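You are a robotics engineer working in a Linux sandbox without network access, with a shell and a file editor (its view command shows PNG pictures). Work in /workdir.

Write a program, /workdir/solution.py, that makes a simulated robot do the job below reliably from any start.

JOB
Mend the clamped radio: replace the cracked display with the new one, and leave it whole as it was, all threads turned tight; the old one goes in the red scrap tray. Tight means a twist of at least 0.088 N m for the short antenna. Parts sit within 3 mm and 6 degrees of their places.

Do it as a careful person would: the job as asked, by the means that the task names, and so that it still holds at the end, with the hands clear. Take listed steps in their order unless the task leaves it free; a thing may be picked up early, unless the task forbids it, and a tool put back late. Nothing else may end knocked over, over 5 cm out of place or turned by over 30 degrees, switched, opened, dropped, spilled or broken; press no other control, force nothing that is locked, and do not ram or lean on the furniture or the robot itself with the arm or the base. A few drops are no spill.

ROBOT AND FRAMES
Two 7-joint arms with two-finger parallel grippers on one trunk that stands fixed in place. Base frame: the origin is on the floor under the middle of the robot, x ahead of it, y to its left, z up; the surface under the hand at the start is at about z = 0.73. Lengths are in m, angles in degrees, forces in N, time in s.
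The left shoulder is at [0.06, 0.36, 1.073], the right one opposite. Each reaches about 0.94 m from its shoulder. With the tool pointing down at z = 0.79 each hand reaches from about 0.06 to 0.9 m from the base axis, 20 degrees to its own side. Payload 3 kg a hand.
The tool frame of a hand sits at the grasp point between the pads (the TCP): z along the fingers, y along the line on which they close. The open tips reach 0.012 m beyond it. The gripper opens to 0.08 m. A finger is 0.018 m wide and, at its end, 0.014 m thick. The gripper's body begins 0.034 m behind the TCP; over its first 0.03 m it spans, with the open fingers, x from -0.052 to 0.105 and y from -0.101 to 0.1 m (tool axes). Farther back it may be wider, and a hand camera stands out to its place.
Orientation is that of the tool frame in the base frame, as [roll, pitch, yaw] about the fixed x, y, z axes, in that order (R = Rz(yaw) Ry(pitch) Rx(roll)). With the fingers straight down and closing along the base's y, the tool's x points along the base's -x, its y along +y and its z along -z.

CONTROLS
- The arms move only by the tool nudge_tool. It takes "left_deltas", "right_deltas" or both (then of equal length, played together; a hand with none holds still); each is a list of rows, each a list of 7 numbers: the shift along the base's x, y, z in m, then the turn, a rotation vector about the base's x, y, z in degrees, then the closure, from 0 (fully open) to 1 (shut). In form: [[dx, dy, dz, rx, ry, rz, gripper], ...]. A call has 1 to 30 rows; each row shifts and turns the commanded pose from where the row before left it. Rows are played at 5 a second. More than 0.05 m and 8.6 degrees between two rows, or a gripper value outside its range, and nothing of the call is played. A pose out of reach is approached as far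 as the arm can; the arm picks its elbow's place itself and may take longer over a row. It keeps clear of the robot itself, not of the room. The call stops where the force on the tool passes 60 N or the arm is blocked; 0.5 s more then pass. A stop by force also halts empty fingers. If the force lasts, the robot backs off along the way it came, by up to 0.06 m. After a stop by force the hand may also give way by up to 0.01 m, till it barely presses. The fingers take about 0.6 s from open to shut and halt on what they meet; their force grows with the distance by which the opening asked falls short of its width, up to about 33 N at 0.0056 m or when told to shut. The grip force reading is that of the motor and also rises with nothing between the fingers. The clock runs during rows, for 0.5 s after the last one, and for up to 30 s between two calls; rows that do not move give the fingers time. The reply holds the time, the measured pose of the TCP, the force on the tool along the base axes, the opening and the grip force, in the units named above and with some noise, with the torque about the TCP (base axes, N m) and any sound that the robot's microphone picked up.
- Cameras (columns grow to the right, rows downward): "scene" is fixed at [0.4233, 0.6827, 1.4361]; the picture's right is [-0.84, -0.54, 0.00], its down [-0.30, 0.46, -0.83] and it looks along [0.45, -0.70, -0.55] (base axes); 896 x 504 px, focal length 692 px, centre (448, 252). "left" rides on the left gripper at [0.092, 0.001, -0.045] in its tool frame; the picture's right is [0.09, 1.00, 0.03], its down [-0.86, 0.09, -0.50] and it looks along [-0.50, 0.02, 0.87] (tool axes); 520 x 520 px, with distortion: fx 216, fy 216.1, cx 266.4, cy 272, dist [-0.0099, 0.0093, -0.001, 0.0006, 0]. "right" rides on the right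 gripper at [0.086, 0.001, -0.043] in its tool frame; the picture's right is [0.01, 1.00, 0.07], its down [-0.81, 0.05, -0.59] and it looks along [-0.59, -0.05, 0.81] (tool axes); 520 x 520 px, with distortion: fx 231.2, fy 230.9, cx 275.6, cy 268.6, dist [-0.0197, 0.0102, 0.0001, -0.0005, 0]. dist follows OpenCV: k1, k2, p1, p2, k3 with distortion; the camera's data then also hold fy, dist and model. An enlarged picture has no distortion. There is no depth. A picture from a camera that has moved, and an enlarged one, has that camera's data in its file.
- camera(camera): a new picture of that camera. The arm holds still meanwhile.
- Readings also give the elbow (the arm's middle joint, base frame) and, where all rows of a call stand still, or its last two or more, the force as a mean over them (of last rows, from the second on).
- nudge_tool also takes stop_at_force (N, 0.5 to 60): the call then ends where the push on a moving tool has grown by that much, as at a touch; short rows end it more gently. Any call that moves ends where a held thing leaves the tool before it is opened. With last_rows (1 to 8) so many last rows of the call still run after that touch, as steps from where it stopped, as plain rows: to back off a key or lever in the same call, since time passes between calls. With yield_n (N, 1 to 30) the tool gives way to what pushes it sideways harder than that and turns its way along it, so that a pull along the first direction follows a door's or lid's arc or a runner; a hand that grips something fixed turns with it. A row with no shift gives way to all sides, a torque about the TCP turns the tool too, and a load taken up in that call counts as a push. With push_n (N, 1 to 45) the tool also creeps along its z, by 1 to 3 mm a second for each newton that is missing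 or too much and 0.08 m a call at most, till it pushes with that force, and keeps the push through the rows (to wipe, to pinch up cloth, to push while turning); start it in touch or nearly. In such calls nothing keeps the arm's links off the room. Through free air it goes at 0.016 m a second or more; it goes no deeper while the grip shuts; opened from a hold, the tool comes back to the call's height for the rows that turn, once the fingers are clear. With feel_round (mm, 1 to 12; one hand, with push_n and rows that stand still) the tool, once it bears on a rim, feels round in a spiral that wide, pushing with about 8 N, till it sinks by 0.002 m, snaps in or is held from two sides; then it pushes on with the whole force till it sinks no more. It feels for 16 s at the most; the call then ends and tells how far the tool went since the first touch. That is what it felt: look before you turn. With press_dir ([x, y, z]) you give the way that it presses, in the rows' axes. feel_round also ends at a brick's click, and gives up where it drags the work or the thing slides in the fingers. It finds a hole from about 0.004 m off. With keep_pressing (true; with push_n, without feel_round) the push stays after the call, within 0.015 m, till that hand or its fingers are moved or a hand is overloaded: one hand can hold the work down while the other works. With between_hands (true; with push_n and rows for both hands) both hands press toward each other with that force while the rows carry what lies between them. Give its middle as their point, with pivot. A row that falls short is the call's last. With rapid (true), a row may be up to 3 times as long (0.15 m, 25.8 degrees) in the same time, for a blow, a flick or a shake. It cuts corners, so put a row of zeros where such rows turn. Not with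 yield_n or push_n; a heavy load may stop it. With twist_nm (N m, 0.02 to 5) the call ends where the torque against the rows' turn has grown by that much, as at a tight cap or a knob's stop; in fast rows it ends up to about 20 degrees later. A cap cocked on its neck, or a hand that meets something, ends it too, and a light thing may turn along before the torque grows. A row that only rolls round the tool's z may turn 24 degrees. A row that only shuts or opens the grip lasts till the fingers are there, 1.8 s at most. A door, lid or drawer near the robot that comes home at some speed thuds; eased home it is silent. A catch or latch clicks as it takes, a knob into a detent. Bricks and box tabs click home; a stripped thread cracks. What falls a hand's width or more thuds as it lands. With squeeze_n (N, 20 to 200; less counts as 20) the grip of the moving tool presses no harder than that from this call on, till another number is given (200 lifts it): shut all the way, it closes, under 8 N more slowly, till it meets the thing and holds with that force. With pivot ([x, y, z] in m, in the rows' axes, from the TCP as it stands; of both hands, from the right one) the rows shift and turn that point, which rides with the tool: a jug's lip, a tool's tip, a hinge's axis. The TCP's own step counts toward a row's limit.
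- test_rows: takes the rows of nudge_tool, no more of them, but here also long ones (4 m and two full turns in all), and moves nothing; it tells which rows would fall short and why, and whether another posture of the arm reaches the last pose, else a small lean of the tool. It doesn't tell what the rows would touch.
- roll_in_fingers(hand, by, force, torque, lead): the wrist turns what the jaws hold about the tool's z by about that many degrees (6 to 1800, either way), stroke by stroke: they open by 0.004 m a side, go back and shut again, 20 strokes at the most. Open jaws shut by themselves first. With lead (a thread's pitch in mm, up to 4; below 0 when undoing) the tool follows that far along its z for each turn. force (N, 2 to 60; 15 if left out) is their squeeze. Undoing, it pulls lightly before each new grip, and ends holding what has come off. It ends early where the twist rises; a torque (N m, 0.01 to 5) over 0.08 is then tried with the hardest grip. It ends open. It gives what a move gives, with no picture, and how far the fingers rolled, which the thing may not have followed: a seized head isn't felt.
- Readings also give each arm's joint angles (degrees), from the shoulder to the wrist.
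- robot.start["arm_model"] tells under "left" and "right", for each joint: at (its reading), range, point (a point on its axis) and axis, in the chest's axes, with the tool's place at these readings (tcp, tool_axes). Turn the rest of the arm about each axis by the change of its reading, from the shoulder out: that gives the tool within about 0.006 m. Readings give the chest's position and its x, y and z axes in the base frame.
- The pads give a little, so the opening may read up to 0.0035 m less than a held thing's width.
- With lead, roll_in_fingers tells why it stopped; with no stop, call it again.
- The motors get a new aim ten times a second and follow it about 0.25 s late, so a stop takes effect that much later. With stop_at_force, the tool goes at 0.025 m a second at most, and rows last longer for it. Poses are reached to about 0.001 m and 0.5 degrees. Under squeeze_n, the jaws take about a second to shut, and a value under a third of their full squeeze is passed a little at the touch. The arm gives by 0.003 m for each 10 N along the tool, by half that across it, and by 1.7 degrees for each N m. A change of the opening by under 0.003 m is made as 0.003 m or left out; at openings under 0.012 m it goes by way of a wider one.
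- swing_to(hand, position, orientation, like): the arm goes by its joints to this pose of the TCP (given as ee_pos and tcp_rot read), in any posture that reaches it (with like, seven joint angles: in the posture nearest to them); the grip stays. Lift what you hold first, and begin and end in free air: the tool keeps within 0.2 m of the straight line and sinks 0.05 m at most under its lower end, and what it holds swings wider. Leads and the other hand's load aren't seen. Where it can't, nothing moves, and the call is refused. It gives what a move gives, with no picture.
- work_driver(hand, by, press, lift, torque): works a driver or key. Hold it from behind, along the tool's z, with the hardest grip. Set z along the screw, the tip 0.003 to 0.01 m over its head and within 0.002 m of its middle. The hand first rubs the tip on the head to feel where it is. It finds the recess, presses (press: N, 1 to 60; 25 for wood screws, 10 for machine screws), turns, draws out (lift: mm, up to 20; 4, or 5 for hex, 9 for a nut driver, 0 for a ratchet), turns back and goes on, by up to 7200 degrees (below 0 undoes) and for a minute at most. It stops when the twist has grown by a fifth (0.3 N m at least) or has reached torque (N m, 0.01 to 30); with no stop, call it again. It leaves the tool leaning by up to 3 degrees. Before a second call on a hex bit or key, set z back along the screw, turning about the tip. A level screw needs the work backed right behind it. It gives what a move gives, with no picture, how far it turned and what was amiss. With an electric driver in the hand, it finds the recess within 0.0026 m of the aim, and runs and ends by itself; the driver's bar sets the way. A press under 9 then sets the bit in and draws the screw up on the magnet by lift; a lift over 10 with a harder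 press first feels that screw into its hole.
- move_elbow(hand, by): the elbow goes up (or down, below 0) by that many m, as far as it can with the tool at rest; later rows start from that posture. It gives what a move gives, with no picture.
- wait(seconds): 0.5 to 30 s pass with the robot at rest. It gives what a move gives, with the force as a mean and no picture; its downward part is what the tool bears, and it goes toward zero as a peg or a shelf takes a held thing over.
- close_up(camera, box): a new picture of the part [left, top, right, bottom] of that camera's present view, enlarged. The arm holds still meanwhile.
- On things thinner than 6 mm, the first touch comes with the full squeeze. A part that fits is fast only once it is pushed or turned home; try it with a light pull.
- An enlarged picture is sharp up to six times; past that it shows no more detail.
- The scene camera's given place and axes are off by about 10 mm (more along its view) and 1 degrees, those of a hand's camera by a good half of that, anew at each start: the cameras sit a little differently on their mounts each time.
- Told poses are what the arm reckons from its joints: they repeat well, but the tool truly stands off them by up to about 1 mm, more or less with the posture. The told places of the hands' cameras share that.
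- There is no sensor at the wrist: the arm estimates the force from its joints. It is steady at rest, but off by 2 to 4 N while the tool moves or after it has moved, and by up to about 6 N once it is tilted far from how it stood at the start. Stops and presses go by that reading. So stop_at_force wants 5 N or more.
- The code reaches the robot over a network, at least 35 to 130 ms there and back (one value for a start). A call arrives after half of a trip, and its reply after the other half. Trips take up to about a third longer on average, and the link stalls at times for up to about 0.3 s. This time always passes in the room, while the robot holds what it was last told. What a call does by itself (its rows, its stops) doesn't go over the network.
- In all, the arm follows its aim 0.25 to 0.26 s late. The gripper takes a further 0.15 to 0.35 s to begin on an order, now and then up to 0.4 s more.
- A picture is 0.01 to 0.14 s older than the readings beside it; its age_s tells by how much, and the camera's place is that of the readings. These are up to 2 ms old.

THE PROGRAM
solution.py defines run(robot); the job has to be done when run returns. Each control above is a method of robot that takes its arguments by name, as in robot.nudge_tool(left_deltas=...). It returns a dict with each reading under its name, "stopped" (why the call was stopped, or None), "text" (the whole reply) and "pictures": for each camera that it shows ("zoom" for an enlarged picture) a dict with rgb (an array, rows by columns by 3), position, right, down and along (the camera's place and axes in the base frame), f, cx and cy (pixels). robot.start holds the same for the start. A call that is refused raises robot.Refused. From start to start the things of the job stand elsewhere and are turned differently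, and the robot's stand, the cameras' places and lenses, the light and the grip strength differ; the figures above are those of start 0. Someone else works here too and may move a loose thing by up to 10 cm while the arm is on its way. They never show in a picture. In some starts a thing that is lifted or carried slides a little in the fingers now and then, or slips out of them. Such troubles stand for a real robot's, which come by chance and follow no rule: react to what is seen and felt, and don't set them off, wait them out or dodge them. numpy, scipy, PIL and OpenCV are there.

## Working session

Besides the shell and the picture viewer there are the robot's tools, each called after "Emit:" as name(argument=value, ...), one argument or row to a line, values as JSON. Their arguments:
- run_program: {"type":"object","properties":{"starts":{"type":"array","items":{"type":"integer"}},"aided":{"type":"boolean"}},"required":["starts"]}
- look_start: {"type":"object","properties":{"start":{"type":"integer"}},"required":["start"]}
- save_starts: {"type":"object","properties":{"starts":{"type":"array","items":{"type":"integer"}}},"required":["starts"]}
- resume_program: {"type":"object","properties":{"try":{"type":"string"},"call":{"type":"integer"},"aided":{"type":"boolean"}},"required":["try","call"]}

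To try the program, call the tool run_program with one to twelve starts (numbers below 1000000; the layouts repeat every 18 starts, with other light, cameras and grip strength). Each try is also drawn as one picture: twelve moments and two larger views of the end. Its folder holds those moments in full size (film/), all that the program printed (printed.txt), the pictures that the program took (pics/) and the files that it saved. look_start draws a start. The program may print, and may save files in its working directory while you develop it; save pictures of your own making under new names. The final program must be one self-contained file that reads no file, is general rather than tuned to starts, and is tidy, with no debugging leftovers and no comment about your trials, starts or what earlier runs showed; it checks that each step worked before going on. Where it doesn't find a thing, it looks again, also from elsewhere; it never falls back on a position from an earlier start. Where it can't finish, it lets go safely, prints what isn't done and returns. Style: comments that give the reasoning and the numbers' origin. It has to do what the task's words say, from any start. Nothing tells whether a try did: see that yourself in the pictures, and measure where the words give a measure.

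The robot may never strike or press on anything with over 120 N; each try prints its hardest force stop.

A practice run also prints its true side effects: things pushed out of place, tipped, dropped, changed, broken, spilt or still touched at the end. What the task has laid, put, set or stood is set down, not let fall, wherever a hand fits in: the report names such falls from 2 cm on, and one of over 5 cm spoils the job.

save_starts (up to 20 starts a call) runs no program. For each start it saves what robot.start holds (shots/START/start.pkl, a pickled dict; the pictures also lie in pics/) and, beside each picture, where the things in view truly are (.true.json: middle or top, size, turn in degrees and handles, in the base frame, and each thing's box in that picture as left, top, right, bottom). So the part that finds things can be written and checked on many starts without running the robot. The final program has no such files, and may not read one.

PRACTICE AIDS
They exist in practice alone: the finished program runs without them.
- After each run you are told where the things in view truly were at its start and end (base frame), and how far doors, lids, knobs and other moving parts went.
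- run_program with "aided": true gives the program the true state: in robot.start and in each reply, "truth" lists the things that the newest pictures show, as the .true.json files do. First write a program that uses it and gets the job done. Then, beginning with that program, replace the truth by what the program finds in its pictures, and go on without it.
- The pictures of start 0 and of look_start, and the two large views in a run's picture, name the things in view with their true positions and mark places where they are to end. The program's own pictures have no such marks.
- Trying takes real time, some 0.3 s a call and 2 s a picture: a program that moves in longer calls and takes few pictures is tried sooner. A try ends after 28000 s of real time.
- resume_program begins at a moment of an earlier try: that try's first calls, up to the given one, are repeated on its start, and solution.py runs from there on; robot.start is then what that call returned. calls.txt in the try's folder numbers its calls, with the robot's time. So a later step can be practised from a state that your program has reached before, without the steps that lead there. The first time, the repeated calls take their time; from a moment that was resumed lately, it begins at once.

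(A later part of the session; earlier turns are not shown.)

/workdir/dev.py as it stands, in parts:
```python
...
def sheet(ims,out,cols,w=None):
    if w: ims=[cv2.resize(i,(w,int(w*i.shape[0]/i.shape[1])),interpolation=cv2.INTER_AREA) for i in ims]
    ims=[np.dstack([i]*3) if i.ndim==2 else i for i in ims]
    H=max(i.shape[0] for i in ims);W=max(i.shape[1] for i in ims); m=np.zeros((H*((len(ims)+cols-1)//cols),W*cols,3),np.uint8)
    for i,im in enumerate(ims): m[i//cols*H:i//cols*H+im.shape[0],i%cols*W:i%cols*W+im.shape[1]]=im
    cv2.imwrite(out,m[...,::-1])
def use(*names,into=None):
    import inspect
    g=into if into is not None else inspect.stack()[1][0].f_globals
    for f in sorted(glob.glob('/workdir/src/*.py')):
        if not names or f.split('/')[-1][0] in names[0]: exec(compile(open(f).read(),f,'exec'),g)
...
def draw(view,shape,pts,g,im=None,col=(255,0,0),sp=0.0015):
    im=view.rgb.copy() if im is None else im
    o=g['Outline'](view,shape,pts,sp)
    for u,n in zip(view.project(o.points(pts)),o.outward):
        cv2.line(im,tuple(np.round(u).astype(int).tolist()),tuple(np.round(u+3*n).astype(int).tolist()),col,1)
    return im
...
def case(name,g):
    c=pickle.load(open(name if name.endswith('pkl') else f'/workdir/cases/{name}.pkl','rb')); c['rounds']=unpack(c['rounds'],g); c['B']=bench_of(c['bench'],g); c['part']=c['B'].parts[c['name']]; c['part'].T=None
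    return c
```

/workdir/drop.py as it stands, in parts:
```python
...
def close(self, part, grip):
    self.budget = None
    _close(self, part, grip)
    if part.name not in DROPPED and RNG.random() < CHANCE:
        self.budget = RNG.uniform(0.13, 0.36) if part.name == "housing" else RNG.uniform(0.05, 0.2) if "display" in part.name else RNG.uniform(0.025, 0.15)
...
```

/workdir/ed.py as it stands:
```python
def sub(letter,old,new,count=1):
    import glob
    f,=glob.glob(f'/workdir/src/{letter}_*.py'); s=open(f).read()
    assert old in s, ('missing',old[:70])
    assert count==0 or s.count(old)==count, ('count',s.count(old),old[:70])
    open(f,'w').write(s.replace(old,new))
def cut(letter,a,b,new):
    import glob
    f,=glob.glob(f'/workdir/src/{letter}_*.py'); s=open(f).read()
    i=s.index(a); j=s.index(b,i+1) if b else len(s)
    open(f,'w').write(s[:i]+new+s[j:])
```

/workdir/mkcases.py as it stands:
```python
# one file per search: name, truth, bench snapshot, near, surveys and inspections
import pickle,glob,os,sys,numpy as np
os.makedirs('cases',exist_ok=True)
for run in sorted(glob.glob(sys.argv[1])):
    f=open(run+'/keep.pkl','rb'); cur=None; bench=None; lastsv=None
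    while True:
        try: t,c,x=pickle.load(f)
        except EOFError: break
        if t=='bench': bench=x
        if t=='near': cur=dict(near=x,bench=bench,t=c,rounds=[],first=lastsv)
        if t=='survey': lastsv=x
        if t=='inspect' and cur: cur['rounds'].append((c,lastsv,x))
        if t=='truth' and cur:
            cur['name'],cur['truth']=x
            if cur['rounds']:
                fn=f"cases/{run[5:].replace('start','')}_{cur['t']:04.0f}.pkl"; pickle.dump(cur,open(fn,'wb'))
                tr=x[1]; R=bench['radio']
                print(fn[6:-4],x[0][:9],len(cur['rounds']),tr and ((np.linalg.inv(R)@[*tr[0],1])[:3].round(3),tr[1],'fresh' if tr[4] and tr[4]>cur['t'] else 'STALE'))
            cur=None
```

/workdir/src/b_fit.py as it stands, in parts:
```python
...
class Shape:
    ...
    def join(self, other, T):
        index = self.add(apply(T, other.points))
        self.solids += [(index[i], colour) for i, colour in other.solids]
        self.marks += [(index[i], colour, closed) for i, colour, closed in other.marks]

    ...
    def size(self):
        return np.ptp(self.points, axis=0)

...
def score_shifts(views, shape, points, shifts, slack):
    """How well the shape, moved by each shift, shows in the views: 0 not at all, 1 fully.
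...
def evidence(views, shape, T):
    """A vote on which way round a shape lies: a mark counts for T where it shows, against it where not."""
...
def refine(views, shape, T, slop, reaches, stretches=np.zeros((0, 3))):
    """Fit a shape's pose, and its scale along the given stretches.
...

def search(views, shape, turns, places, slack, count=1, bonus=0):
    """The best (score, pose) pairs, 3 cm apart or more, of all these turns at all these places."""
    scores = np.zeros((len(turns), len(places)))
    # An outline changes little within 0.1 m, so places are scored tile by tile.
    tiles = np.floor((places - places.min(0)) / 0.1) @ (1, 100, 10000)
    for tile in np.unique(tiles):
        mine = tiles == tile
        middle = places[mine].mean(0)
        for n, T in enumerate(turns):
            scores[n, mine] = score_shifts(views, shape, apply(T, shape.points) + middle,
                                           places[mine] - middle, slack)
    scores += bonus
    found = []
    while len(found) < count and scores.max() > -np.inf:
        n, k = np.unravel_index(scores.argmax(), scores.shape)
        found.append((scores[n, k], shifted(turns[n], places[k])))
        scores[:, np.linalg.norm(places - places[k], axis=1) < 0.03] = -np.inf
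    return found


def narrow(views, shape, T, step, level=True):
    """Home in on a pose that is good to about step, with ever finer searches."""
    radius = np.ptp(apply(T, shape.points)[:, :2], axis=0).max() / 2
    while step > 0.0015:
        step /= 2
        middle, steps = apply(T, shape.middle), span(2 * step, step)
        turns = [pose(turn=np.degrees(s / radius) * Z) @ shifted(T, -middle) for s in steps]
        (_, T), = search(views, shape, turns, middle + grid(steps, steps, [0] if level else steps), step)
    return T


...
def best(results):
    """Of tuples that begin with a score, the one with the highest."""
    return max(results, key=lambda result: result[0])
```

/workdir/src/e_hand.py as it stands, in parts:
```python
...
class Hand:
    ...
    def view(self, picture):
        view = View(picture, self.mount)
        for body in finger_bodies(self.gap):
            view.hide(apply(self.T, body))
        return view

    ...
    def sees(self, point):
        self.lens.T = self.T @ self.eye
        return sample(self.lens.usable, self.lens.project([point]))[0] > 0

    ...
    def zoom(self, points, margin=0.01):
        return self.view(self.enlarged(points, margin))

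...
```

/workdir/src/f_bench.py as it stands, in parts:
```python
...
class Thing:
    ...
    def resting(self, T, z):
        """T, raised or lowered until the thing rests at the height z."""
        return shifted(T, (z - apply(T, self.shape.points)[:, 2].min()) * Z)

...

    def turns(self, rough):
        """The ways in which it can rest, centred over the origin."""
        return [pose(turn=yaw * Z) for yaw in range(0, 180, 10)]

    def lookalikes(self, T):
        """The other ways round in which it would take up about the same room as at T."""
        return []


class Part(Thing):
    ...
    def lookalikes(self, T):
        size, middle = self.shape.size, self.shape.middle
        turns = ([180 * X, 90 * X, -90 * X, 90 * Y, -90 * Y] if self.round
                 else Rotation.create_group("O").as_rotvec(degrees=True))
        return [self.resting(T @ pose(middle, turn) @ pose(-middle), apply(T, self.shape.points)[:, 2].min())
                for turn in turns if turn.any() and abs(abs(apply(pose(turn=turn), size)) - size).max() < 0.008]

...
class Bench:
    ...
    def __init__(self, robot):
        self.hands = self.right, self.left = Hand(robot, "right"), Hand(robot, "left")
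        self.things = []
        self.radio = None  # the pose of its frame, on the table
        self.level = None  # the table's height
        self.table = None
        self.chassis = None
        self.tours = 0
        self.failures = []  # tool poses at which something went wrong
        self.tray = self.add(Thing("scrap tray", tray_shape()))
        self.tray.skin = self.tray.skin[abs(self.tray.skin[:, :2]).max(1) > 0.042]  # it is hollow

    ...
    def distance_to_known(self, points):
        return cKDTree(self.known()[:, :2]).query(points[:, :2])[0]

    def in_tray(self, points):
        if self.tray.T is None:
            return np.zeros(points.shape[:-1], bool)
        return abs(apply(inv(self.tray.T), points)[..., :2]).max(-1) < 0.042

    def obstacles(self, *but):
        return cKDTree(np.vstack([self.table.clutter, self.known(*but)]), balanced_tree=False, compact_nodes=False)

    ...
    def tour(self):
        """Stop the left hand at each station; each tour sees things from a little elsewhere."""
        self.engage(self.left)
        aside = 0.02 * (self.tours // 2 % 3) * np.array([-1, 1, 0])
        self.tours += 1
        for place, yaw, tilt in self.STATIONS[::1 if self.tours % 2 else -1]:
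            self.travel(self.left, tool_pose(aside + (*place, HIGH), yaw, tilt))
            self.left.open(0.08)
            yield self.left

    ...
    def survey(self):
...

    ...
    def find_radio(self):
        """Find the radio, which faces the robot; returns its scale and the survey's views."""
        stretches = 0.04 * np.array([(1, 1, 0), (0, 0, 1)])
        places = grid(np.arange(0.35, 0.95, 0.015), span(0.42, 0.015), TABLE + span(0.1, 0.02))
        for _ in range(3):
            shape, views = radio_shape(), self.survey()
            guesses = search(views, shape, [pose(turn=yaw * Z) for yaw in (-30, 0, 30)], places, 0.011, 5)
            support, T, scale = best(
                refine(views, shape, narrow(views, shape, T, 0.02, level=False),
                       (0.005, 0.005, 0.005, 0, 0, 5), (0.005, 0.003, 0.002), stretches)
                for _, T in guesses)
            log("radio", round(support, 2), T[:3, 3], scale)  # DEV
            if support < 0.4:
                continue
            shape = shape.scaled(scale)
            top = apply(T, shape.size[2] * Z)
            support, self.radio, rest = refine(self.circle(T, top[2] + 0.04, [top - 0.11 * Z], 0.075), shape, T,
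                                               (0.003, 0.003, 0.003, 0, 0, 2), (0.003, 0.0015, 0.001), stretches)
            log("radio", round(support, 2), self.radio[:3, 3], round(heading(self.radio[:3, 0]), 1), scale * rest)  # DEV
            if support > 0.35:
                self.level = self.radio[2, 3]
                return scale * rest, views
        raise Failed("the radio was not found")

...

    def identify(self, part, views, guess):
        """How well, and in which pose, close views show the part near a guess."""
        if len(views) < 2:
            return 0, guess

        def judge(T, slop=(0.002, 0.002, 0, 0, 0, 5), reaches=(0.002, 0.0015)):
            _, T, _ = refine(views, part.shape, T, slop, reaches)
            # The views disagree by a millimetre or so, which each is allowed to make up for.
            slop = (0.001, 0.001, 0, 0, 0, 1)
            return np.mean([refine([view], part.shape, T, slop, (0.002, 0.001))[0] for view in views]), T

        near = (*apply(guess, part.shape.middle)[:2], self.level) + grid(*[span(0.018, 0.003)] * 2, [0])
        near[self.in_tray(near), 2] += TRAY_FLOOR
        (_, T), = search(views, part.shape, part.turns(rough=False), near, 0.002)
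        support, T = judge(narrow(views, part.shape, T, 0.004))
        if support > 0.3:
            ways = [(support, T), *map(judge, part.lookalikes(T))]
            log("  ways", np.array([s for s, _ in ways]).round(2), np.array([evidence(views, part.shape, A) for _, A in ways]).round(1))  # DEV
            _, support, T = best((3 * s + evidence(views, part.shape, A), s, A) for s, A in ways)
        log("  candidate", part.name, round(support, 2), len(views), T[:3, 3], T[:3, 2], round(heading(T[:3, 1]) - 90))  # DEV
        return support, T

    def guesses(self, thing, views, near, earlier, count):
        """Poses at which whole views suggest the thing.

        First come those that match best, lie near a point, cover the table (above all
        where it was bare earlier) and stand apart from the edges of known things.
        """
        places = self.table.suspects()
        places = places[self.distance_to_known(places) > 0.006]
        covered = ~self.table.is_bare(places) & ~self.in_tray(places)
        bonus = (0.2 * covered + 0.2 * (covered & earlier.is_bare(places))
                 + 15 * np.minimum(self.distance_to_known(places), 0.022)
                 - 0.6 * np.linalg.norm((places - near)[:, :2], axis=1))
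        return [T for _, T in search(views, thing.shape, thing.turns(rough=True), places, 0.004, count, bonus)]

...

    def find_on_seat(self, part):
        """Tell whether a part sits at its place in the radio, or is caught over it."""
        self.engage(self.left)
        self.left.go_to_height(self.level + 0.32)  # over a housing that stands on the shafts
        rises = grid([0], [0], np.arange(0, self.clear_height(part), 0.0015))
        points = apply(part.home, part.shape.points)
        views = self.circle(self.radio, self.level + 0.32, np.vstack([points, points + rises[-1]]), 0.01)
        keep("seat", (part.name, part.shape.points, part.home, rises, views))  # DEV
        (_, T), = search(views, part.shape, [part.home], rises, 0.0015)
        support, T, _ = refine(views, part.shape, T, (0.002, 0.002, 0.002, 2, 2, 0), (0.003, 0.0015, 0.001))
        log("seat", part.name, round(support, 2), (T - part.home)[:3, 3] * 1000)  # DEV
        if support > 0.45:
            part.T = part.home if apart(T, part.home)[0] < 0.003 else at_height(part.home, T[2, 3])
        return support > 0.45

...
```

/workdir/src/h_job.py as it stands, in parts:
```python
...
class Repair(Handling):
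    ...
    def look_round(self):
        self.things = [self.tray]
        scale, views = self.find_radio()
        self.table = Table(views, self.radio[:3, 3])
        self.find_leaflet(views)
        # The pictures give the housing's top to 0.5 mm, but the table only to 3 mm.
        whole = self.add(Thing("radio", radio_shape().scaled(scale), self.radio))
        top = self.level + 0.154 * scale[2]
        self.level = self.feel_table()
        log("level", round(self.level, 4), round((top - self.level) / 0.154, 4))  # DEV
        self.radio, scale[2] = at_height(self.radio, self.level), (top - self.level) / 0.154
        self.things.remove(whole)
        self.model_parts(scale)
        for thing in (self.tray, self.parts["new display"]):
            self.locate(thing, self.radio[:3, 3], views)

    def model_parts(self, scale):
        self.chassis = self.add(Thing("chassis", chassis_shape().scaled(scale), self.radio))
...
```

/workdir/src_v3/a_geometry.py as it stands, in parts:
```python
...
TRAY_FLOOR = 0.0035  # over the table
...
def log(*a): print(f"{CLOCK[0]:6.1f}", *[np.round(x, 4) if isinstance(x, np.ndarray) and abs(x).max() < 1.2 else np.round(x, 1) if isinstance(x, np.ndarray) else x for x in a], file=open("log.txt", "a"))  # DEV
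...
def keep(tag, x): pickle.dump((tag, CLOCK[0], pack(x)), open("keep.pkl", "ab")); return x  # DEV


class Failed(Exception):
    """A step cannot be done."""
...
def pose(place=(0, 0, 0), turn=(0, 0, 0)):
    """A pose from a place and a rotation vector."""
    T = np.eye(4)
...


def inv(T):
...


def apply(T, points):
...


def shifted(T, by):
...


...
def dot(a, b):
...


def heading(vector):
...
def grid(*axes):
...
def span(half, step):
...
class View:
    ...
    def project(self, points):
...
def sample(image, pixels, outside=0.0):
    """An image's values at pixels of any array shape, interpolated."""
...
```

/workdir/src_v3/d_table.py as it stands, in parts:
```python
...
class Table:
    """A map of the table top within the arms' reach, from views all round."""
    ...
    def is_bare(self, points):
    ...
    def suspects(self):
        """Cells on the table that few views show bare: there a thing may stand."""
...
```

View /tmp/v.png

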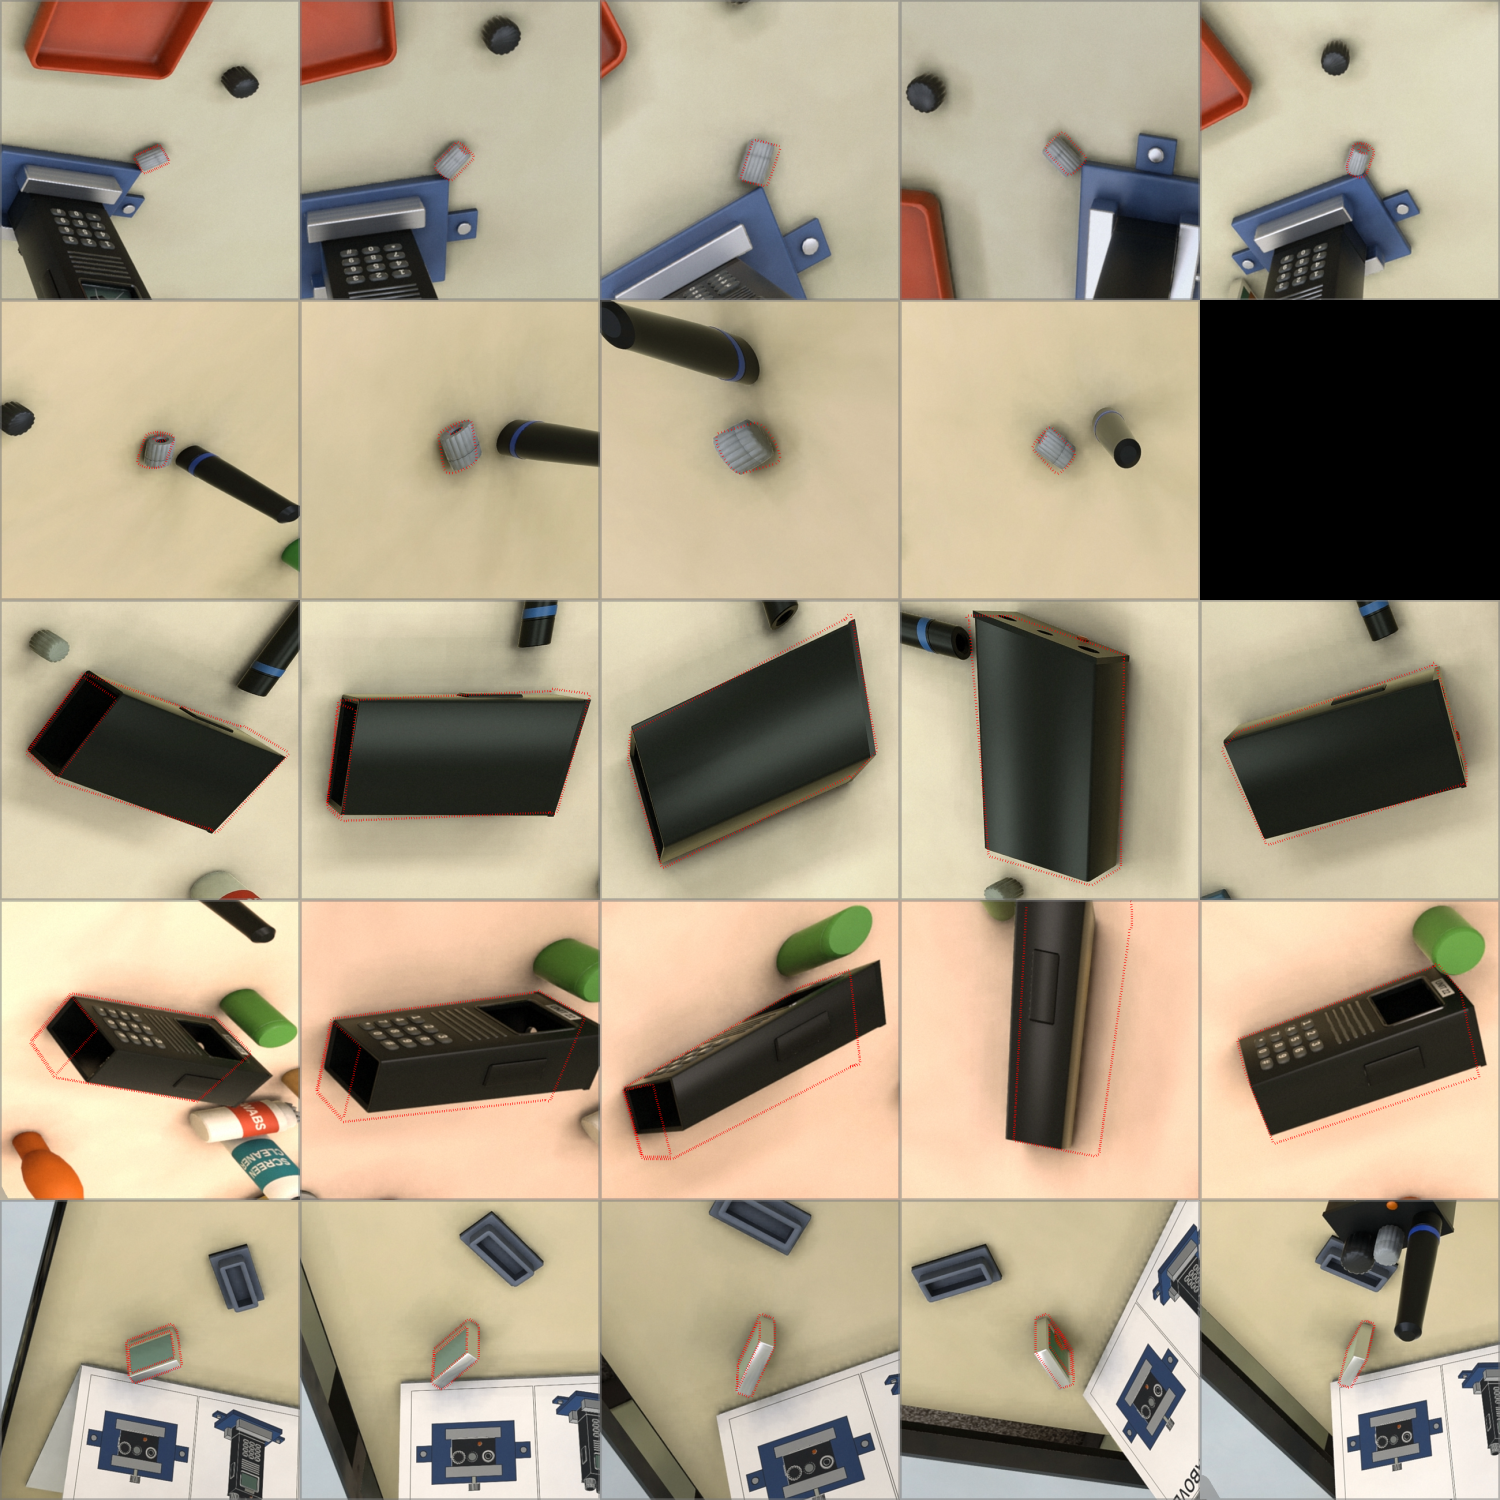

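```bash
cd /workdir && cp -r src src_v4 && cat ed.py && python - <<'EOF'
from ed import *
cut('b','def search(','def narrow(','''def search(views, shape, turns, places, slack, count=1, spacing=0, bonus=0):
    """The best (score, pose) pairs of all these turns at all these places.

    They lie at least spacing apart; with no spacing, each has another turn.
    """
    scores = np.zeros((len(turns), len(places)))
    # An outline changes little within 0.1 m, so places are scored tile by tile.
    tiles = np.floor((places - places.min(0)) / 0.1) @ (1, 100, 10000)
    for tile in np.unique(tiles):
        mine = tiles == tile
        middle = places[mine].mean(0)
        for n, T in enumerate(turns):
            scores[n, mine] = score_shifts(views, shape, apply(T, shape.points) + middle,
                                           places[mine] - middle, slack)
    scores += bonus
    found = []
    while len(found) < count and scores.max() > -np.inf:
        n, k = np.unravel_index(scores.argmax(), scores.shape)
        found.append((scores[n, k], shifted(turns[n], places[k])))
        if spacing:
            scores[:, np.linalg.norm(places - places[k], axis=1) < spacing] = -np.inf
        else:
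            scores[n] = -np.inf
    return found


''')
sub('f','places, 0.011, 5)','places, 0.011, 5, 0.03)')
cut('f','    def turns(self, rough):\n        """Roughly','    def lookalikes(self, T):\n        size','''    def turns(self, rough, propped=False):
        """Roughly, a part looks the same from both ends. Propped, it has one edge 1 to 3 cm up."""
        faces = [0 * Y, 90 * Y] if self.round else [0 * Y, 90 * Y, 90 * X, -90 * Y, -90 * X, 180 * X]
        rests = [pose(turn=face) for face in faces[:3 if rough else 6]]
        if propped:
            rests = [pose(turn=np.degrees(np.arcsin(rise / length)) * axis) @ T for T in rests
                     for axis, length in zip((Y, X), abs(apply(T, self.shape.size)))
                     for rise in span(0.03, 0.01) if 0 < abs(rise) < 0.8 * length]
        turns = [pose(turn=yaw * Z) @ T for T in rests for yaw in range(0, 180 if rough else 360, 12)
                 if not (self.round and yaw and T[2, 2] == 1)]
        return [self.resting(shifted(T, -apply(T, self.shape.middle)), 0) for T in turns]

''')
sub('f','''    def obstacles(self, *but):''','''    def ground(self, points):
        """The points, dropped onto the table, the tray's floor, the clamp or the radio."""
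        points = np.array(points, float)
        points[:, 2] = self.level + TRAY_FLOOR * self.in_tray(points)
        for thing in self.things:
            if thing.name in ("chassis", "housing") and thing.T is not None and thing.T[2, 2] > 0.9:
                local = apply(inv(thing.T), points)[:, :2]
                for index, colour in thing.shape.solids:
                    low, high = thing.shape.points[index].min(0), thing.shape.points[index].max(0)
                    if colour:
                        points[((low[:2] < local) & (local < high[:2])).all(1), 2] = thing.T[2, 3] + high[2]
        return points

    def obstacles(self, *but):''')
cut('f','    def identify(','    def guesses(','''    def identify(self, part, views, guess):
        """How well, and in which pose, close views show the part near a guess."""
        if len(views) < 2:
            return 0, guess
        fine = max(0.001, part.shape.size.max() / 70)  # sizes are known to a percent or two

        def judge(T, lean=0):
            slop = (0.002, 0.002, lean / 2500, lean, lean, 5)
            _, T, _ = refine(views, part.shape, T, slop, fine * np.array([3, 2, 1.5]))
            # The views disagree by up to 2 mm, which each is allowed to make up for.
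            slop, reaches = (0.001, 0.001, 0, 0, 0, 1), fine * np.array([3, 1.5, 1])
            return np.mean([refine([view], part.shape, T, slop, reaches)[0] for view in views]), T

        def follow_up(turns, places, lean):
            return best(judge(narrow(views, part.shape, T, 0.004), lean)
                        for _, T in search(views, part.shape, turns, places, 2 * fine, 5))

        near = self.ground(apply(guess, part.shape.middle) + grid(*[span(21 * fine, 3 * fine)] * 2, [0]))
        support, T = follow_up(part.turns(rough=False), near, 0)
        if support < 0.6:
            near[:, 2] = near[:, 2].min()
            leaning, L = follow_up(part.turns(rough=True, propped=True), near, 5)
            support, T = best([(support, T), (leaning - 0.08, L)])  # with more freedom, anything fits better
        if support > 0.3:
            ways = [(support, T), *map(judge, part.lookalikes(T))]
            log("  ways", np.array([s for s, _ in ways]).round(2), np.array([evidence(views, part.shape, A) for _, A in ways]).round(1))  # DEV
            _, support, T = best((3 * s + evidence(views, part.shape, A), s, A) for s, A in ways)
        log("  candidate", part.name, round(support, 2), len(views), T[:3, 3], T[:3, 2], round(heading(T[:3, 1]) - 90))  # DEV
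        return support, T

''')
sub('f','places, 0.004, count, bonus)]','places, 0.004, count, 0.03, bonus)]')
EOF
export OMP_NUM_THREADS=1 OPENBLAS_NUM_THREADS=1; time python t_id.py '029_*'
```

```text
def sub(letter,old,new,count=1):
    import glob
    f,=glob.glob(f'/workdir/src/{letter}_*.py'); s=open(f).read()
    assert old in s, ('missing',old[:70])
    assert count==0 or s.count(old)==count, ('count',s.count(old),old[:70])
    open(f,'w').write(s.replace(old,new))
def cut(letter,a,b,new):
    import glob
    f,=glob.glob(f'/workdir/src/{letter}_*.py'); s=open(f).read()
    i=s.index(a); j=s.index(b,i+1) if b else len(s)
    open(f,'w').write(s[:i]+new+s[j:])
10_0210  ante 0.87 0mm 90/92 v5 f0.35 3s             11_0194  ante 0.91 1mm 90/91 v5 f0.37 4s
12_0201  ante 0.71 1mm 0/0 v5 f0.43 5s               14_0291  ante 0.86 3mm 90/92 v5 f0.25 4s
15_0201  ante 0.78 1mm 90/91 v5 f0.32 4s             16_0214  ante 0.81 2mm 90/91 v5 f0.19 4s
17_0198  ante 0.70 0mm 0/0 v5 f0.47 6s               1_0208   ante 0.78 0mm 0/0 v5 f0.45 5s
4_0198   ante 0.91 1mm 90/91 v5 f0.43 5s             5_0215   ante 0.75 2mm 90/92 v5 f0.41 5s
8_0210   ante 0.89 1mm 90/92 v5 f0.26 4s             10_0466  chan none f0.51 4s
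10_0576  chan none f0.52 4s                          10_0623  chan none f0.42 7s
11_0478  chan 0.79 1mm 90/88 v4 f0.39 6s             12_0378  chan 0.61 1mm 180/180 v5 f0.46 5s
14_0538  chan none f0.40 7s                          15_0474  chan none f0.43 6s
16_0413  chan 0.80 2mm 0/0 v5 f0.37 6s               16_0495  chan none f0.37 7s
17_0368  chan 0.80 1mm 0/0 v5 f0.40 6s               1_0419   chan 0.61 2mm 90/88 v5 f0.48 6s
1_0480   chan none f0.29 6s                          1_0525   chan none f0.56 6s
1_0573   chan none f0.47 6s                          4_0414   chan 0.80 0mm 0/0 v5 f0.43 5s
5_0487   chan none f0.30 6s                          8_0489   chan 0.74 2mm 90/90 v4 f0.44 5s
8_0551   chan 0.74 1mm 90/90 v5 f0.37 6s             8_0612   chan 0.73 2mm 90/90 v5 f0.33 6s
8_0678   chan 0.73 2mm 90/90 v4 f0.30 5s             9_0468   chan 0.70 1mm 90/87 v5 f0.31 5s
10_0942  crac none f0.25 30s                         11_0858  crac 0.70 2mm 90/90 v4 f0.36 21s
12_0700  crac 0.73 0mm 90/90 v5 f0.49 28s            14_0848  crac 0.69 3mm 0/0 v5 f0.69 12s
15_0752  crac 0.49 6mm 82/98 v5 f0.20 28s            16_0875  crac none f0.42 20s
1_0801   crac 0.74 1mm 0/0 v5 f0.24 19s              4_1195   crac none f0.55 22s
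5_0802   crac 0.53 3mm 90/90 v4 f0.30 16s            5_0928   crac 0.66 1mm 90/90 v5 f0.74 17s
8_0915   crac 0.86 2mm 90/90 v4 f0.24 17s            9_0728   crac 0.00 37mm 90/60 v1 f0.23 16s
10_0761  hous 0.91 1mm 81/81 v5 f0.00 44s            11_0603  hous 0.80 2mm 90/90 v5 f0.00 19s
12_0569  hous 0.78 2mm 90/90 v4 f0.00 12s            14_0660  hous 0.74 2mm 90/90 v5 f0.00 18s
15_0614  hous 0.84 0mm 90/90 v5 f0.00 12s            16_0633  hous 0.75 2mm 90/90 v5 f0.00 25s
17_0462  hous 0.76 2mm 90/90 v3 f0.00 11s            1_0672   hous 0.77 1mm 90/90 v5 f0.00 19s
4_0539   hous 0.78 1mm 90/90 v3 f0.43 9s             4_0586   hous 0.79 1mm 90/90 v3 f0.48 17s
4_0647   hous 0.00 1mm 90/90 v1 f0.68 6s             4_0804   hous 0.00 2mm 90/90 v1 f0.15 5s
4_0946   hous 0.00 2mm 90/90 v1 f0.67 7s             5_0623   hous 0.82 1mm 90/90 v4 f0.00 18s
8_0778   hous 0.82 4mm 90/90 v5 f0.00 20s            9_0636   hous 0.83 1mm 0/0 v5 f0.00 14s
10_0057  new  0.64 1mm 0/0 v5 f0.34 25s              11_0054  new  0.66 1mm 0/0 v4 f0.34 26s
12_0056  new  0.76 0mm 0/0 v5 f0.55 27s              14_0055  new  0.76 2mm 0/0 v5 f0.39 23s
15_0056  new  0.74 1mm 0/0 v5 f0.20 28s              16_0059  new  0.58 1mm 0/0 v4 f0.29 31s
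17_0057  new  0.63 1mm 0/0 v4 f0.21 29s              1_0055   new  0.65 1mm 0/0 v4 f0.43 26s
4_0054   new  0.75 1mm 0/0 v4 f0.26 26s              5_0057   new  0.67 2mm 0/0 v4 f0.48 25s
8_0059   new  0.65 2mm 0/0 v5 f0.39 21s              9_0058   new  0.76 2mm 0/0 v5 f0.57 23s
10_0326  volu 0.70 0mm 0/0 v5 f0.31 4s               11_0357  volu none f0.31 5s
14_0418  volu none f0.29 5s                          15_0325  volu 0.80 0mm 90/87 v5 f0.29 4s
16_0332  volu 0.76 2mm 0/0 v5 f0.27 4s               1_0314   volu 0.64 0mm 0/0 v5 f0.31 4s
4_0305   volu 0.76 1mm 0/0 v5 f0.42 4s               5_0340   volu 0.72 1mm 180/180 v5 f0.30 4s
8_0340   volu 0.81 1mm 180/180 v5 f0.30 4s           9_0313   volu 0.81 1mm 90/87 v5 f0.32 4s
real	8m47.011s
user	17m8.757s
sys	0m1.444s
```

```bash
cd /workdir && cat > t_f.py <<'EOF'
# show the best false fit
from dev import *
use('abcdefgh')
import sys
ims=[]
for a in sys.argv[1:]:
    a,_,r=a.partition(':')
    c=case(a if a.count('_')>1 else '029_'+a,globals()); B,part=c['B'],c['part']; p=np.array(c['truth'][0])
    t,sv,(_,_,guesses,close,level)=c['rounds'][int(r or 0)]
    s,T,k=best((s,T,k) for k in range(len(guesses)) for s,T in [B.identify(part,close[k],guesses[k])] if np.linalg.norm(apply(T,part.shape.middle)-p)>0.04)
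    print(a,round(s,2),apply(inv(B.radio)@T,part.shape.middle).round(3),T[2,:3].round(2),len(close[k]),round(evidence(close[k],part.shape,T),2))
    row=[]
    for v in close[k]:
        im=draw(v,part.shape,apply(T,part.shape.points),globals()); im[v.usable==0]=im[v.usable==0]//2+60
        row.append(cv2.resize(im,(220,220),interpolation=cv2.INTER_AREA))
    ims+=(row+[np.zeros((220,220,3),np.uint8)]*5)[:4]
sheet(ims,'/tmp/v.png',8)
EOF
python t_f.py 9_0058 12_0056 5_0057 4_1195 4_0647 1_0525 10_0576 17_0198
```

```text
9_0058 0.57 [0.093 0.004 0.022] [-0.66 -0.75  0.05] 2 -0.31
12_0056 0.55 [ 0.08  -0.14   0.017] [-0.73 -0.68  0.01] 5 -0.37
5_0057 0.48 [ 0.038 -0.208  0.016] [-0.74  0.01 -0.67] 5 -0.49
4_1195 0.55 [-0.038  0.168  0.146] [0. 1. 0.] 2 -0.02
4_0647 0.68 [-0.028  0.371  0.063] [0. 0. 1.] 4 -0.08
1_0525 0.56 [ 0.121 -0.182  0.007] [-1.  0. -0.] 4 0.26
10_0576 0.52 [ 0.118 -0.242  0.007] [-1.  0.  0.] 5 0.0
17_0198 0.47 [-0.122  0.552  0.008] [-1.  0.  0.] 4 0.0
```

View /tmp/v.png

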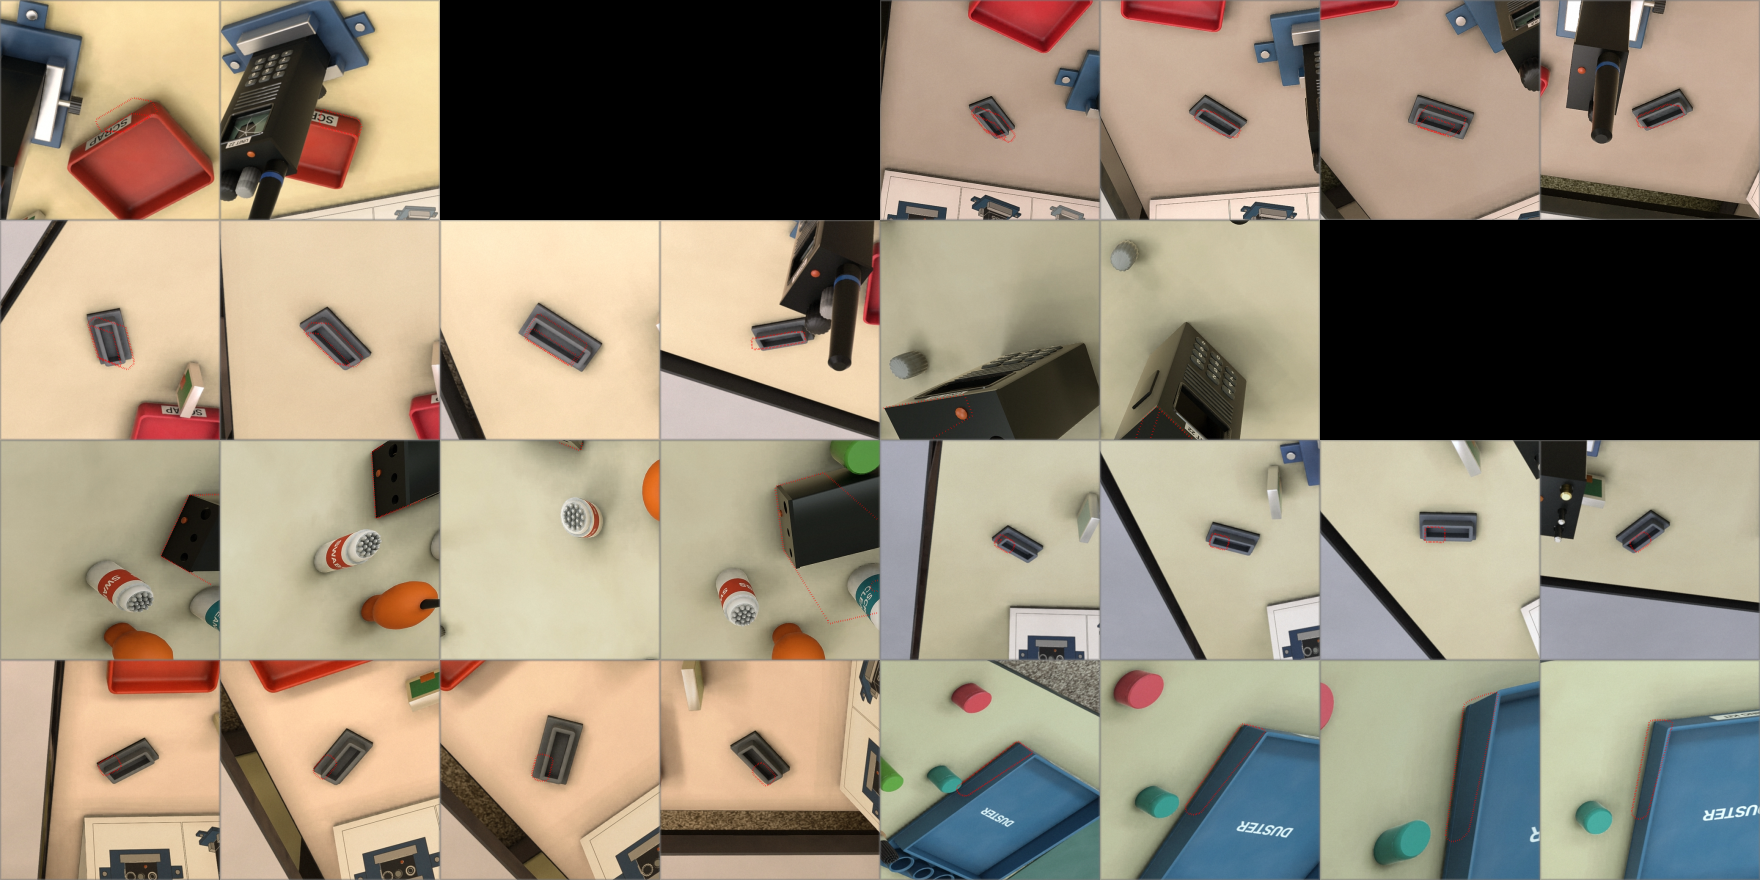

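```bash
cd /workdir && python - <<'EOF'
from ed import *
cut('f','    def identify(','    def find_on_seat(','''    def doubt(self, points):
        """What to take off the score of a find where something else has stood from the start."""
        return 0.25 * (cKDTree(self.fixtures[:, :2]).query(points[..., :2])[0] < 0.009)

    def identify(self, part, views, guess, propped):
        """How well, and in which pose, close views show the part near a guess."""
        fine = max(0.001, part.shape.size.max() / 70)  # sizes are known to a percent or two

        def judge(T):
            slop = (0.002, 0.002, 0.002 * propped, 5 * propped, 5 * propped, 5)
            _, T, _ = refine(views, part.shape, T, slop, fine * np.array([3, 2, 1.5]))
            # The views disagree by up to 2 mm, which each is allowed to make up for.
            slop, reaches = (0.001, 0.001, 0, 0, 0, 1), fine * np.array([3, 1.5, 1])
            supports = [refine([view], part.shape, T, slop, reaches)[0] for view in views]
            # Scraps of outline, few views and more freedom all make for chance matches.
            shown = [sample(view.usable, view.project(apply(T, part.skin))).mean() for view in views]
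            return np.dot(supports, shown) / (sum(shown) + 0.3) - 0.06 * propped, T

        near = self.ground(apply(guess, part.shape.middle) + grid(*[span(21 * fine, 3 * fine)] * 2, [0]))
        if propped:
            near[:, 2] = near[:, 2].min()
        starts = search(views, part.shape, part.turns(propped, propped), near, 2 * fine, 5)
        support, T = best(judge(narrow(views, part.shape, T, 0.004)) for _, T in starts)
        if support > 0.3:
            ways = [(support, T), *map(judge, part.lookalikes(T))]
            log("  ways", np.array([s for s, _ in ways]).round(2), np.array([evidence(views, part.shape, A) for _, A in ways]).round(1))  # DEV
            _, support, T = best((3 * s + evidence(views, part.shape, A), s, A) for s, A in ways)
        middle = apply(T, part.shape.middle)
        log("  candidate", part.name, round(support, 2), self.doubt(middle), len(views), middle, T[:3, 2], round(heading(T[:3, 1]) - 90))  # DEV
        if any(np.linalg.norm(t.middle - middle) < 0.008 for t in self.things if isinstance(t, Part) and t.T is not None):
            return 0, T
        return support - self.doubt(middle), T

    def guesses(self, thing, views, near, count):
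        """Poses at which whole views suggest the thing.

        First come those that match best, lie near a point, cover the table
        and stand apart from the edges of known things.
        """
        places = self.table.suspects()
        places = places[self.distance_to_known(places) > 0.006]
        covered = ~self.table.is_bare(places) & ~self.in_tray(places)
        bonus = (0.25 * covered - self.doubt(places) + 15 * np.minimum(self.distance_to_known(places), 0.022)
                 - 0.6 * np.linalg.norm((places - near)[:, :2], axis=1))
        return [T for _, T in search(views, thing.shape, thing.turns(rough=True), places, 0.004, count, 0.03, bonus)]

    def locate(self, thing, near, views=None):
        """Search the whole table for a thing, and bring the map of the table up to date."""
        thing.T, thing.felt = None, False
        for count, enough in ((5, 0.5), (8, 0.45), (12, 0.38)):
            views = views or self.survey()
            self.table = Table(views, (*self.radio[:2, 3], self.level))
            guesses = self.guesses(thing, views, near, count)
            if isinstance(thing, Part):
                # Whole views don't show a part on the radio or its clamp: look right below, too.
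                below = pose(self.ground([near])[0] + 0.01 * Z - thing.shape.middle)
                support, T = self.inspect(thing, [*guesses, below])
            else:
                support, T, scale = best(refine(views, thing.shape, T, (0.005, 0.005, 0, 0, 0, 8),
                                                (0.008, 0.004), 0.06 * np.eye(3)[:2]) for T in guesses)
            log("locate", thing.name, round(support, 2), T[:3, 3])  # DEV
            if support > enough:
                thing.T = T
                # Contact shadows make known things look 2 cm wider in the map.
                clutter = self.table.clutter
                self.table.clutter = clutter[(self.distance_to_known(clutter) > 0.025) & ~self.in_tray(clutter)]
                return
            views = None
        raise Failed(f"the {thing.name} was not found")

    def inspect(self, part, guesses):
        """Parts are too small for whole views: enlarge each guess from several stations."""
        close, known = [[] for _ in guesses], cKDTree(self.known())
        for hand in self.tour():
            for T, views in zip(guesses, close):
                point = apply(T, part.shape.middle)
                sight = np.linspace(point, (hand.T @ hand.eye)[:3, 3], 80)[7:]
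                if hand.sees(point) and known.query(sight)[0].min() > 0.009:
                    views.append(hand.zoom([point], 0.7 * part.shape.size.max() + 0.02))
        keep("inspect", (part.name, part.shape.points, guesses, close, self.level))  # DEV
        return self.decide(part, guesses, close)

    def decide(self, part, guesses, close):
        found = [(0, guesses[0])]
        for propped in (False, True):
            if best(found)[0] < 0.55:
                found += [self.identify(part, views, T, propped) for T, views in zip(guesses, close) if len(views) > 1]
        return best(found)

''')
sub('f','''        self.chassis = None
''','''        self.fixtures = np.zeros((0, 3))  # points on the things that have no part in the job
        self.chassis = None
''')
sub('h','''            self.locate(thing, self.radio[:3, 3], views)
''','''            self.locate(thing, self.radio[:3, 3], views)
        self.fixtures = self.table.clutter
''')
sub('f','''        aside = 0.02 * (self.tours // 2 % 3) * np.array([-1, 1, 0])
''','''        aside = 0.02 * (self.tours // 2 % 3) * np.array([-1, 1, 0])
        if self.table:
            aside[1] += np.clip(self.radio[1, 3], 0, 0.16)
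''')
EOF
sed -i "s/if t=='near': cur=dict(near=x,bench=bench,t=c,rounds=\[\],first=lastsv)/if t=='near':\n            if c>150 and fix is None: fix=bench['table']['clutter']\n            cur=dict(near=x,bench=bench,t=c,rounds=[],fix=np.zeros((0,3)) if fix is None else fix)/; s/cur=None; bench=None; lastsv=None/cur=bench=lastsv=fix=None/" mkcases.py && python mkcases.py 'runs/029_*' >/dev/null
sed -i "s/c\['part'\].T=None$/c['part'].T=None; c['B'].fixtures=c['fix']/" dev.py
cat > t_id.py <<'EOF'
# identify on all recorded searches: score at the true place, the best one elsewhere, rank of the true place among new guesses
from dev import *
use('abcdefgh')
import sys,time,multiprocessing as mp
def one(f):
    cv2.setNumThreads(1)
    c=case(f,globals()); B,part=c['B'],c['part']; p=np.array(c['truth'][0]); t0=time.time()
    t,sv,(_,_,guesses,close,level)=c['rounds'][0]
    res=[]; ident=B.identify
    B.identify=lambda *a: (res.append(ident(*a)),res[-1])[1]
    B.decide(part,guesses,close)
    d=[np.linalg.norm(apply(T,part.shape.middle)-p) for s,T in res]
    true=[(s,e,np.degrees(np.arccos(np.clip(T[2,2],-1,1)))) for (s,T),e in zip(res,d) if e<0.03]
    false=max([s for (s,T),e in zip(res,d) if e>0.03],default=0)
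    B.table=Table(sv,(*B.radio[:2,3],B.level))
    e=[np.linalg.norm((apply(T,part.shape.middle)-p)[:2]) for T in B.guesses(part,sv,c['near'],12)]
    rank=next((n for n,x in enumerate(e) if x<0.02+0.012*(part.name=='housing')),'-') if p[2]>0.5 else 'floor'
    m=true and max(true)
    return f"{f[10:-4]:7s} {c['name'][:3]} "+(f'{m[0]:.2f} {m[1]*1000:.0f}mm'+(f" {m[2]:.0f}/{c['truth'][1]}"*int(abs(m[2]-c['truth'][1])>5)) if true else 'none')+f' f{false:.2f} #{rank}'
fs=sorted(f for a in sys.argv[1:] for f in glob.glob(f'cases/{a}.pkl'))
with mp.Pool(2) as P: R=P.map(one,fs,1)
R.sort(key=lambda r:r.split()[1])
for n in range(0,len(R),4): print(' | '.join(R[n:n+4]).replace(' 0.',' .').replace('f0.','f.'))
EOF
export OMP_NUM_THREADS=1 OPENBLAS_NUM_THREADS=1; time python t_id.py '029_*'
```

```text
Still running in the background as job /tmp/bash_jobs.1000/99ef8699f1b6 (pid 7786).
```

```bash
cd /workdir && awk '$1>690 && $1<830' runs/029_start14/log.txt | grep -v "candidate\|ways\|untwist" | cut -c1-170 | head -24; echo; awk '$1>830' runs/029_start1/log.txt | grep -v "candidate\|ways\|untwist" | cut -c1-170 | head -12; echo; awk '$1>519 && $1<612' runs/029_start8/log.txt | grep -v "untwist" | grep -v "candidate channel knob 0.[0-3]" | cut -c1-170 | head -30
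```

```text
 693.5 locate housing 0.63 [0.6101 0.2986 0.7455]
 693.5 TRUTH housing ([0.586, 0.353, 0.745], 90, -159.0, [0.726, 0.765], None) found [0.5877 0.3523 0.7455]
 703.6 plan housing 51 3.8
 703.6 pick housing left [0.57   0.3949 0.7455] [-28. -12. -67.]
 712.2 RECOVER something is in the way of the left hand
 716.0 plan housing 51 6.8
 716.0 pick housing left [0.57   0.3949 0.7455] [-28. -12. -67.]
 723.3 RECOVER something is in the way of the left hand
 727.1 plan housing 51 9.8
 727.1 pick housing left [0.57   0.3949 0.7455] [-28. -12. -67.]
 734.7 RECOVER something is in the way of the left hand
 738.5 plan housing 51 10.9
 738.5 pick housing left [0.6043 0.3124 0.7455] [  9.   4. -67.]
 743.8 still housing 0.83 [-2.3  0.4  0. ] 1.3
 751.9 close housing 0.0598 0.0596 1
 753.1 plan housing 4 10.7
 753.1 placing housing left [0.7717 0.3188 0.7453] [  3.  10. -15.]
 753.1 route 12 12 12 12 12 12 12 12 14 14 15 15 15 14 12 5
 758.0 hold housing 0.78 [ 0.9863 -0.0057  0.6678] [-0.1 -0.4 -0.1]
 762.9 set down housing -0.8
 765.4 still housing 0.85 [ 1.1094 -0.0378  0.    ] 0.1
 769.4 plan housing 126 3.5
 769.4 pick housing left [0.6852 0.3423 0.7455] [ -5. -19. -15.]
 774.2 still housing 0.84 [1.0049 0.2132 0.    ] 0.2

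 834.6 locate cracked display 0.75 [0.6488 0.0851 0.7225]
 834.6 TRUTH cracked display ([0.648, 0.085, 0.743], 0, -94.0, [0.722, 0.763], None) found [0.6488 0.0851 0.7426]
 843.0 roll guess [8.] 34 [14.0, -39.8, -39.9, 146.1, -22.4, 49.2, -10.6] [0.45   0.5578 1.12  ]
 844.6 plan cracked display 439 4.4
 844.6 pick cracked display left [0.6488 0.0851 0.7588] [ 50.  -4. -94.]
 854.6 RECOVER something is in the way of the left hand
 859.9 plan cracked display 439 4.5
 859.9 pick cracked display left [0.6488 0.0851 0.7588] [  6. -29.  11.]
 864.6 roll guess [113.] 138 [1.1, 29.4, 25.1, 115.1, -70.9, 28.7, 93.2] [0.6488 0.0851 0.8848]
 867.3 still cracked display 0.89 [-2.  -0.4  0. ] 1.7
 875.5 close cracked display 0.0443 0.0436 1
 876.7 plan cracked display 12 1.1

 521.0   ways [0.46 0.46 0.23 0.21 0.26 0.25] [ 1.1  0.2  0.   0.9 -0.7  0. ]
 521.0   candidate channel knob 0.46 4 [0.4452 0.2859 0.6989] [0.8731 0.4875 0.    ] 29
 521.0   ways [0.39 0.29 0.28 0.26 0.21 0.26] [-0.1 -0.6  0.   0.7  1.2  0. ]
 521.0   ways [0.35 0.3  0.12 0.15 0.25 0.28] [ 0.   0.8  0.  -0.9 -1.2  0. ]
 521.0 locate channel knob 0.46 [0.4452 0.2859 0.6989]
 521.0 TRUTH channel knob ([0.451, 0.291, 0.699], 90, -51.0, [0.69, 0.707], None) found [0.4531 0.2903 0.6989]
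 527.3 plan channel knob 381 10.3
 527.3 pick channel knob left [0.4531 0.2903 0.7072] [ 17.  10. -61.]
 532.4 still channel knob 0.62 [-1.7  0.2  0. ] 9.4
 532.4 RECOVER the channel knob lies another way round
 536.4 plan channel knob 440 5.0
 536.4 pick channel knob left [0.4536 0.2878 0.7072] [ 31.  25. -51.]
 542.2 still channel knob 0.42 [-0.1 -4.   0. ] 0.5
 549.4 close channel knob 0.0179 0.0137 1
 550.8 RECOVER the channel knob is not where it should be
 582.3   ways [0.34 0.27 0.24 0.19 0.24 0.24] [ 0.   0.8  0.   0.7 -1.   0. ]
 582.3   ways [0.66 0.66 0.2  0.21 0.21 0.29] [ 1.2  0.2  0.   1.4 -0.1  0. ]
 582.3   candidate channel knob 0.66 5 [0.4392 0.281  0.6989] [0.7767 0.6299 0.    ] 39
 582.3   ways [0.46 0.4  0.34 0.35 0.27 0.29] [ 0.  -0.7  0.   0.7  1.2  0. ]
 582.3 locate channel knob 0.66 [0.4392 0.281  0.6989]
 582.3 TRUTH channel knob ([0.445, 0.286, 0.699], 90, -52.0, [0.69, 0.707], None) found [0.4462 0.2867 0.6989]
 587.2 plan channel knob 487 10.8
 587.2 pick channel knob left [0.4501 0.2898 0.7072] [ 16.  13. -51.]
 592.3 still channel knob 1.0 [-1.9 -0.2  0. ] 0.8
 592.3 RECOVER the channel knob lies another way round
 596.1 plan channel knob 554 8.4
 596.1 pick channel knob left [0.4474 0.2828 0.7072] [ 31.  26. -50.]
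 603.5 still channel knob 0.47 [ 0.  -3.5  0. ] 3.2
 611.1 close channel knob 0.0179 0.0137 1
```

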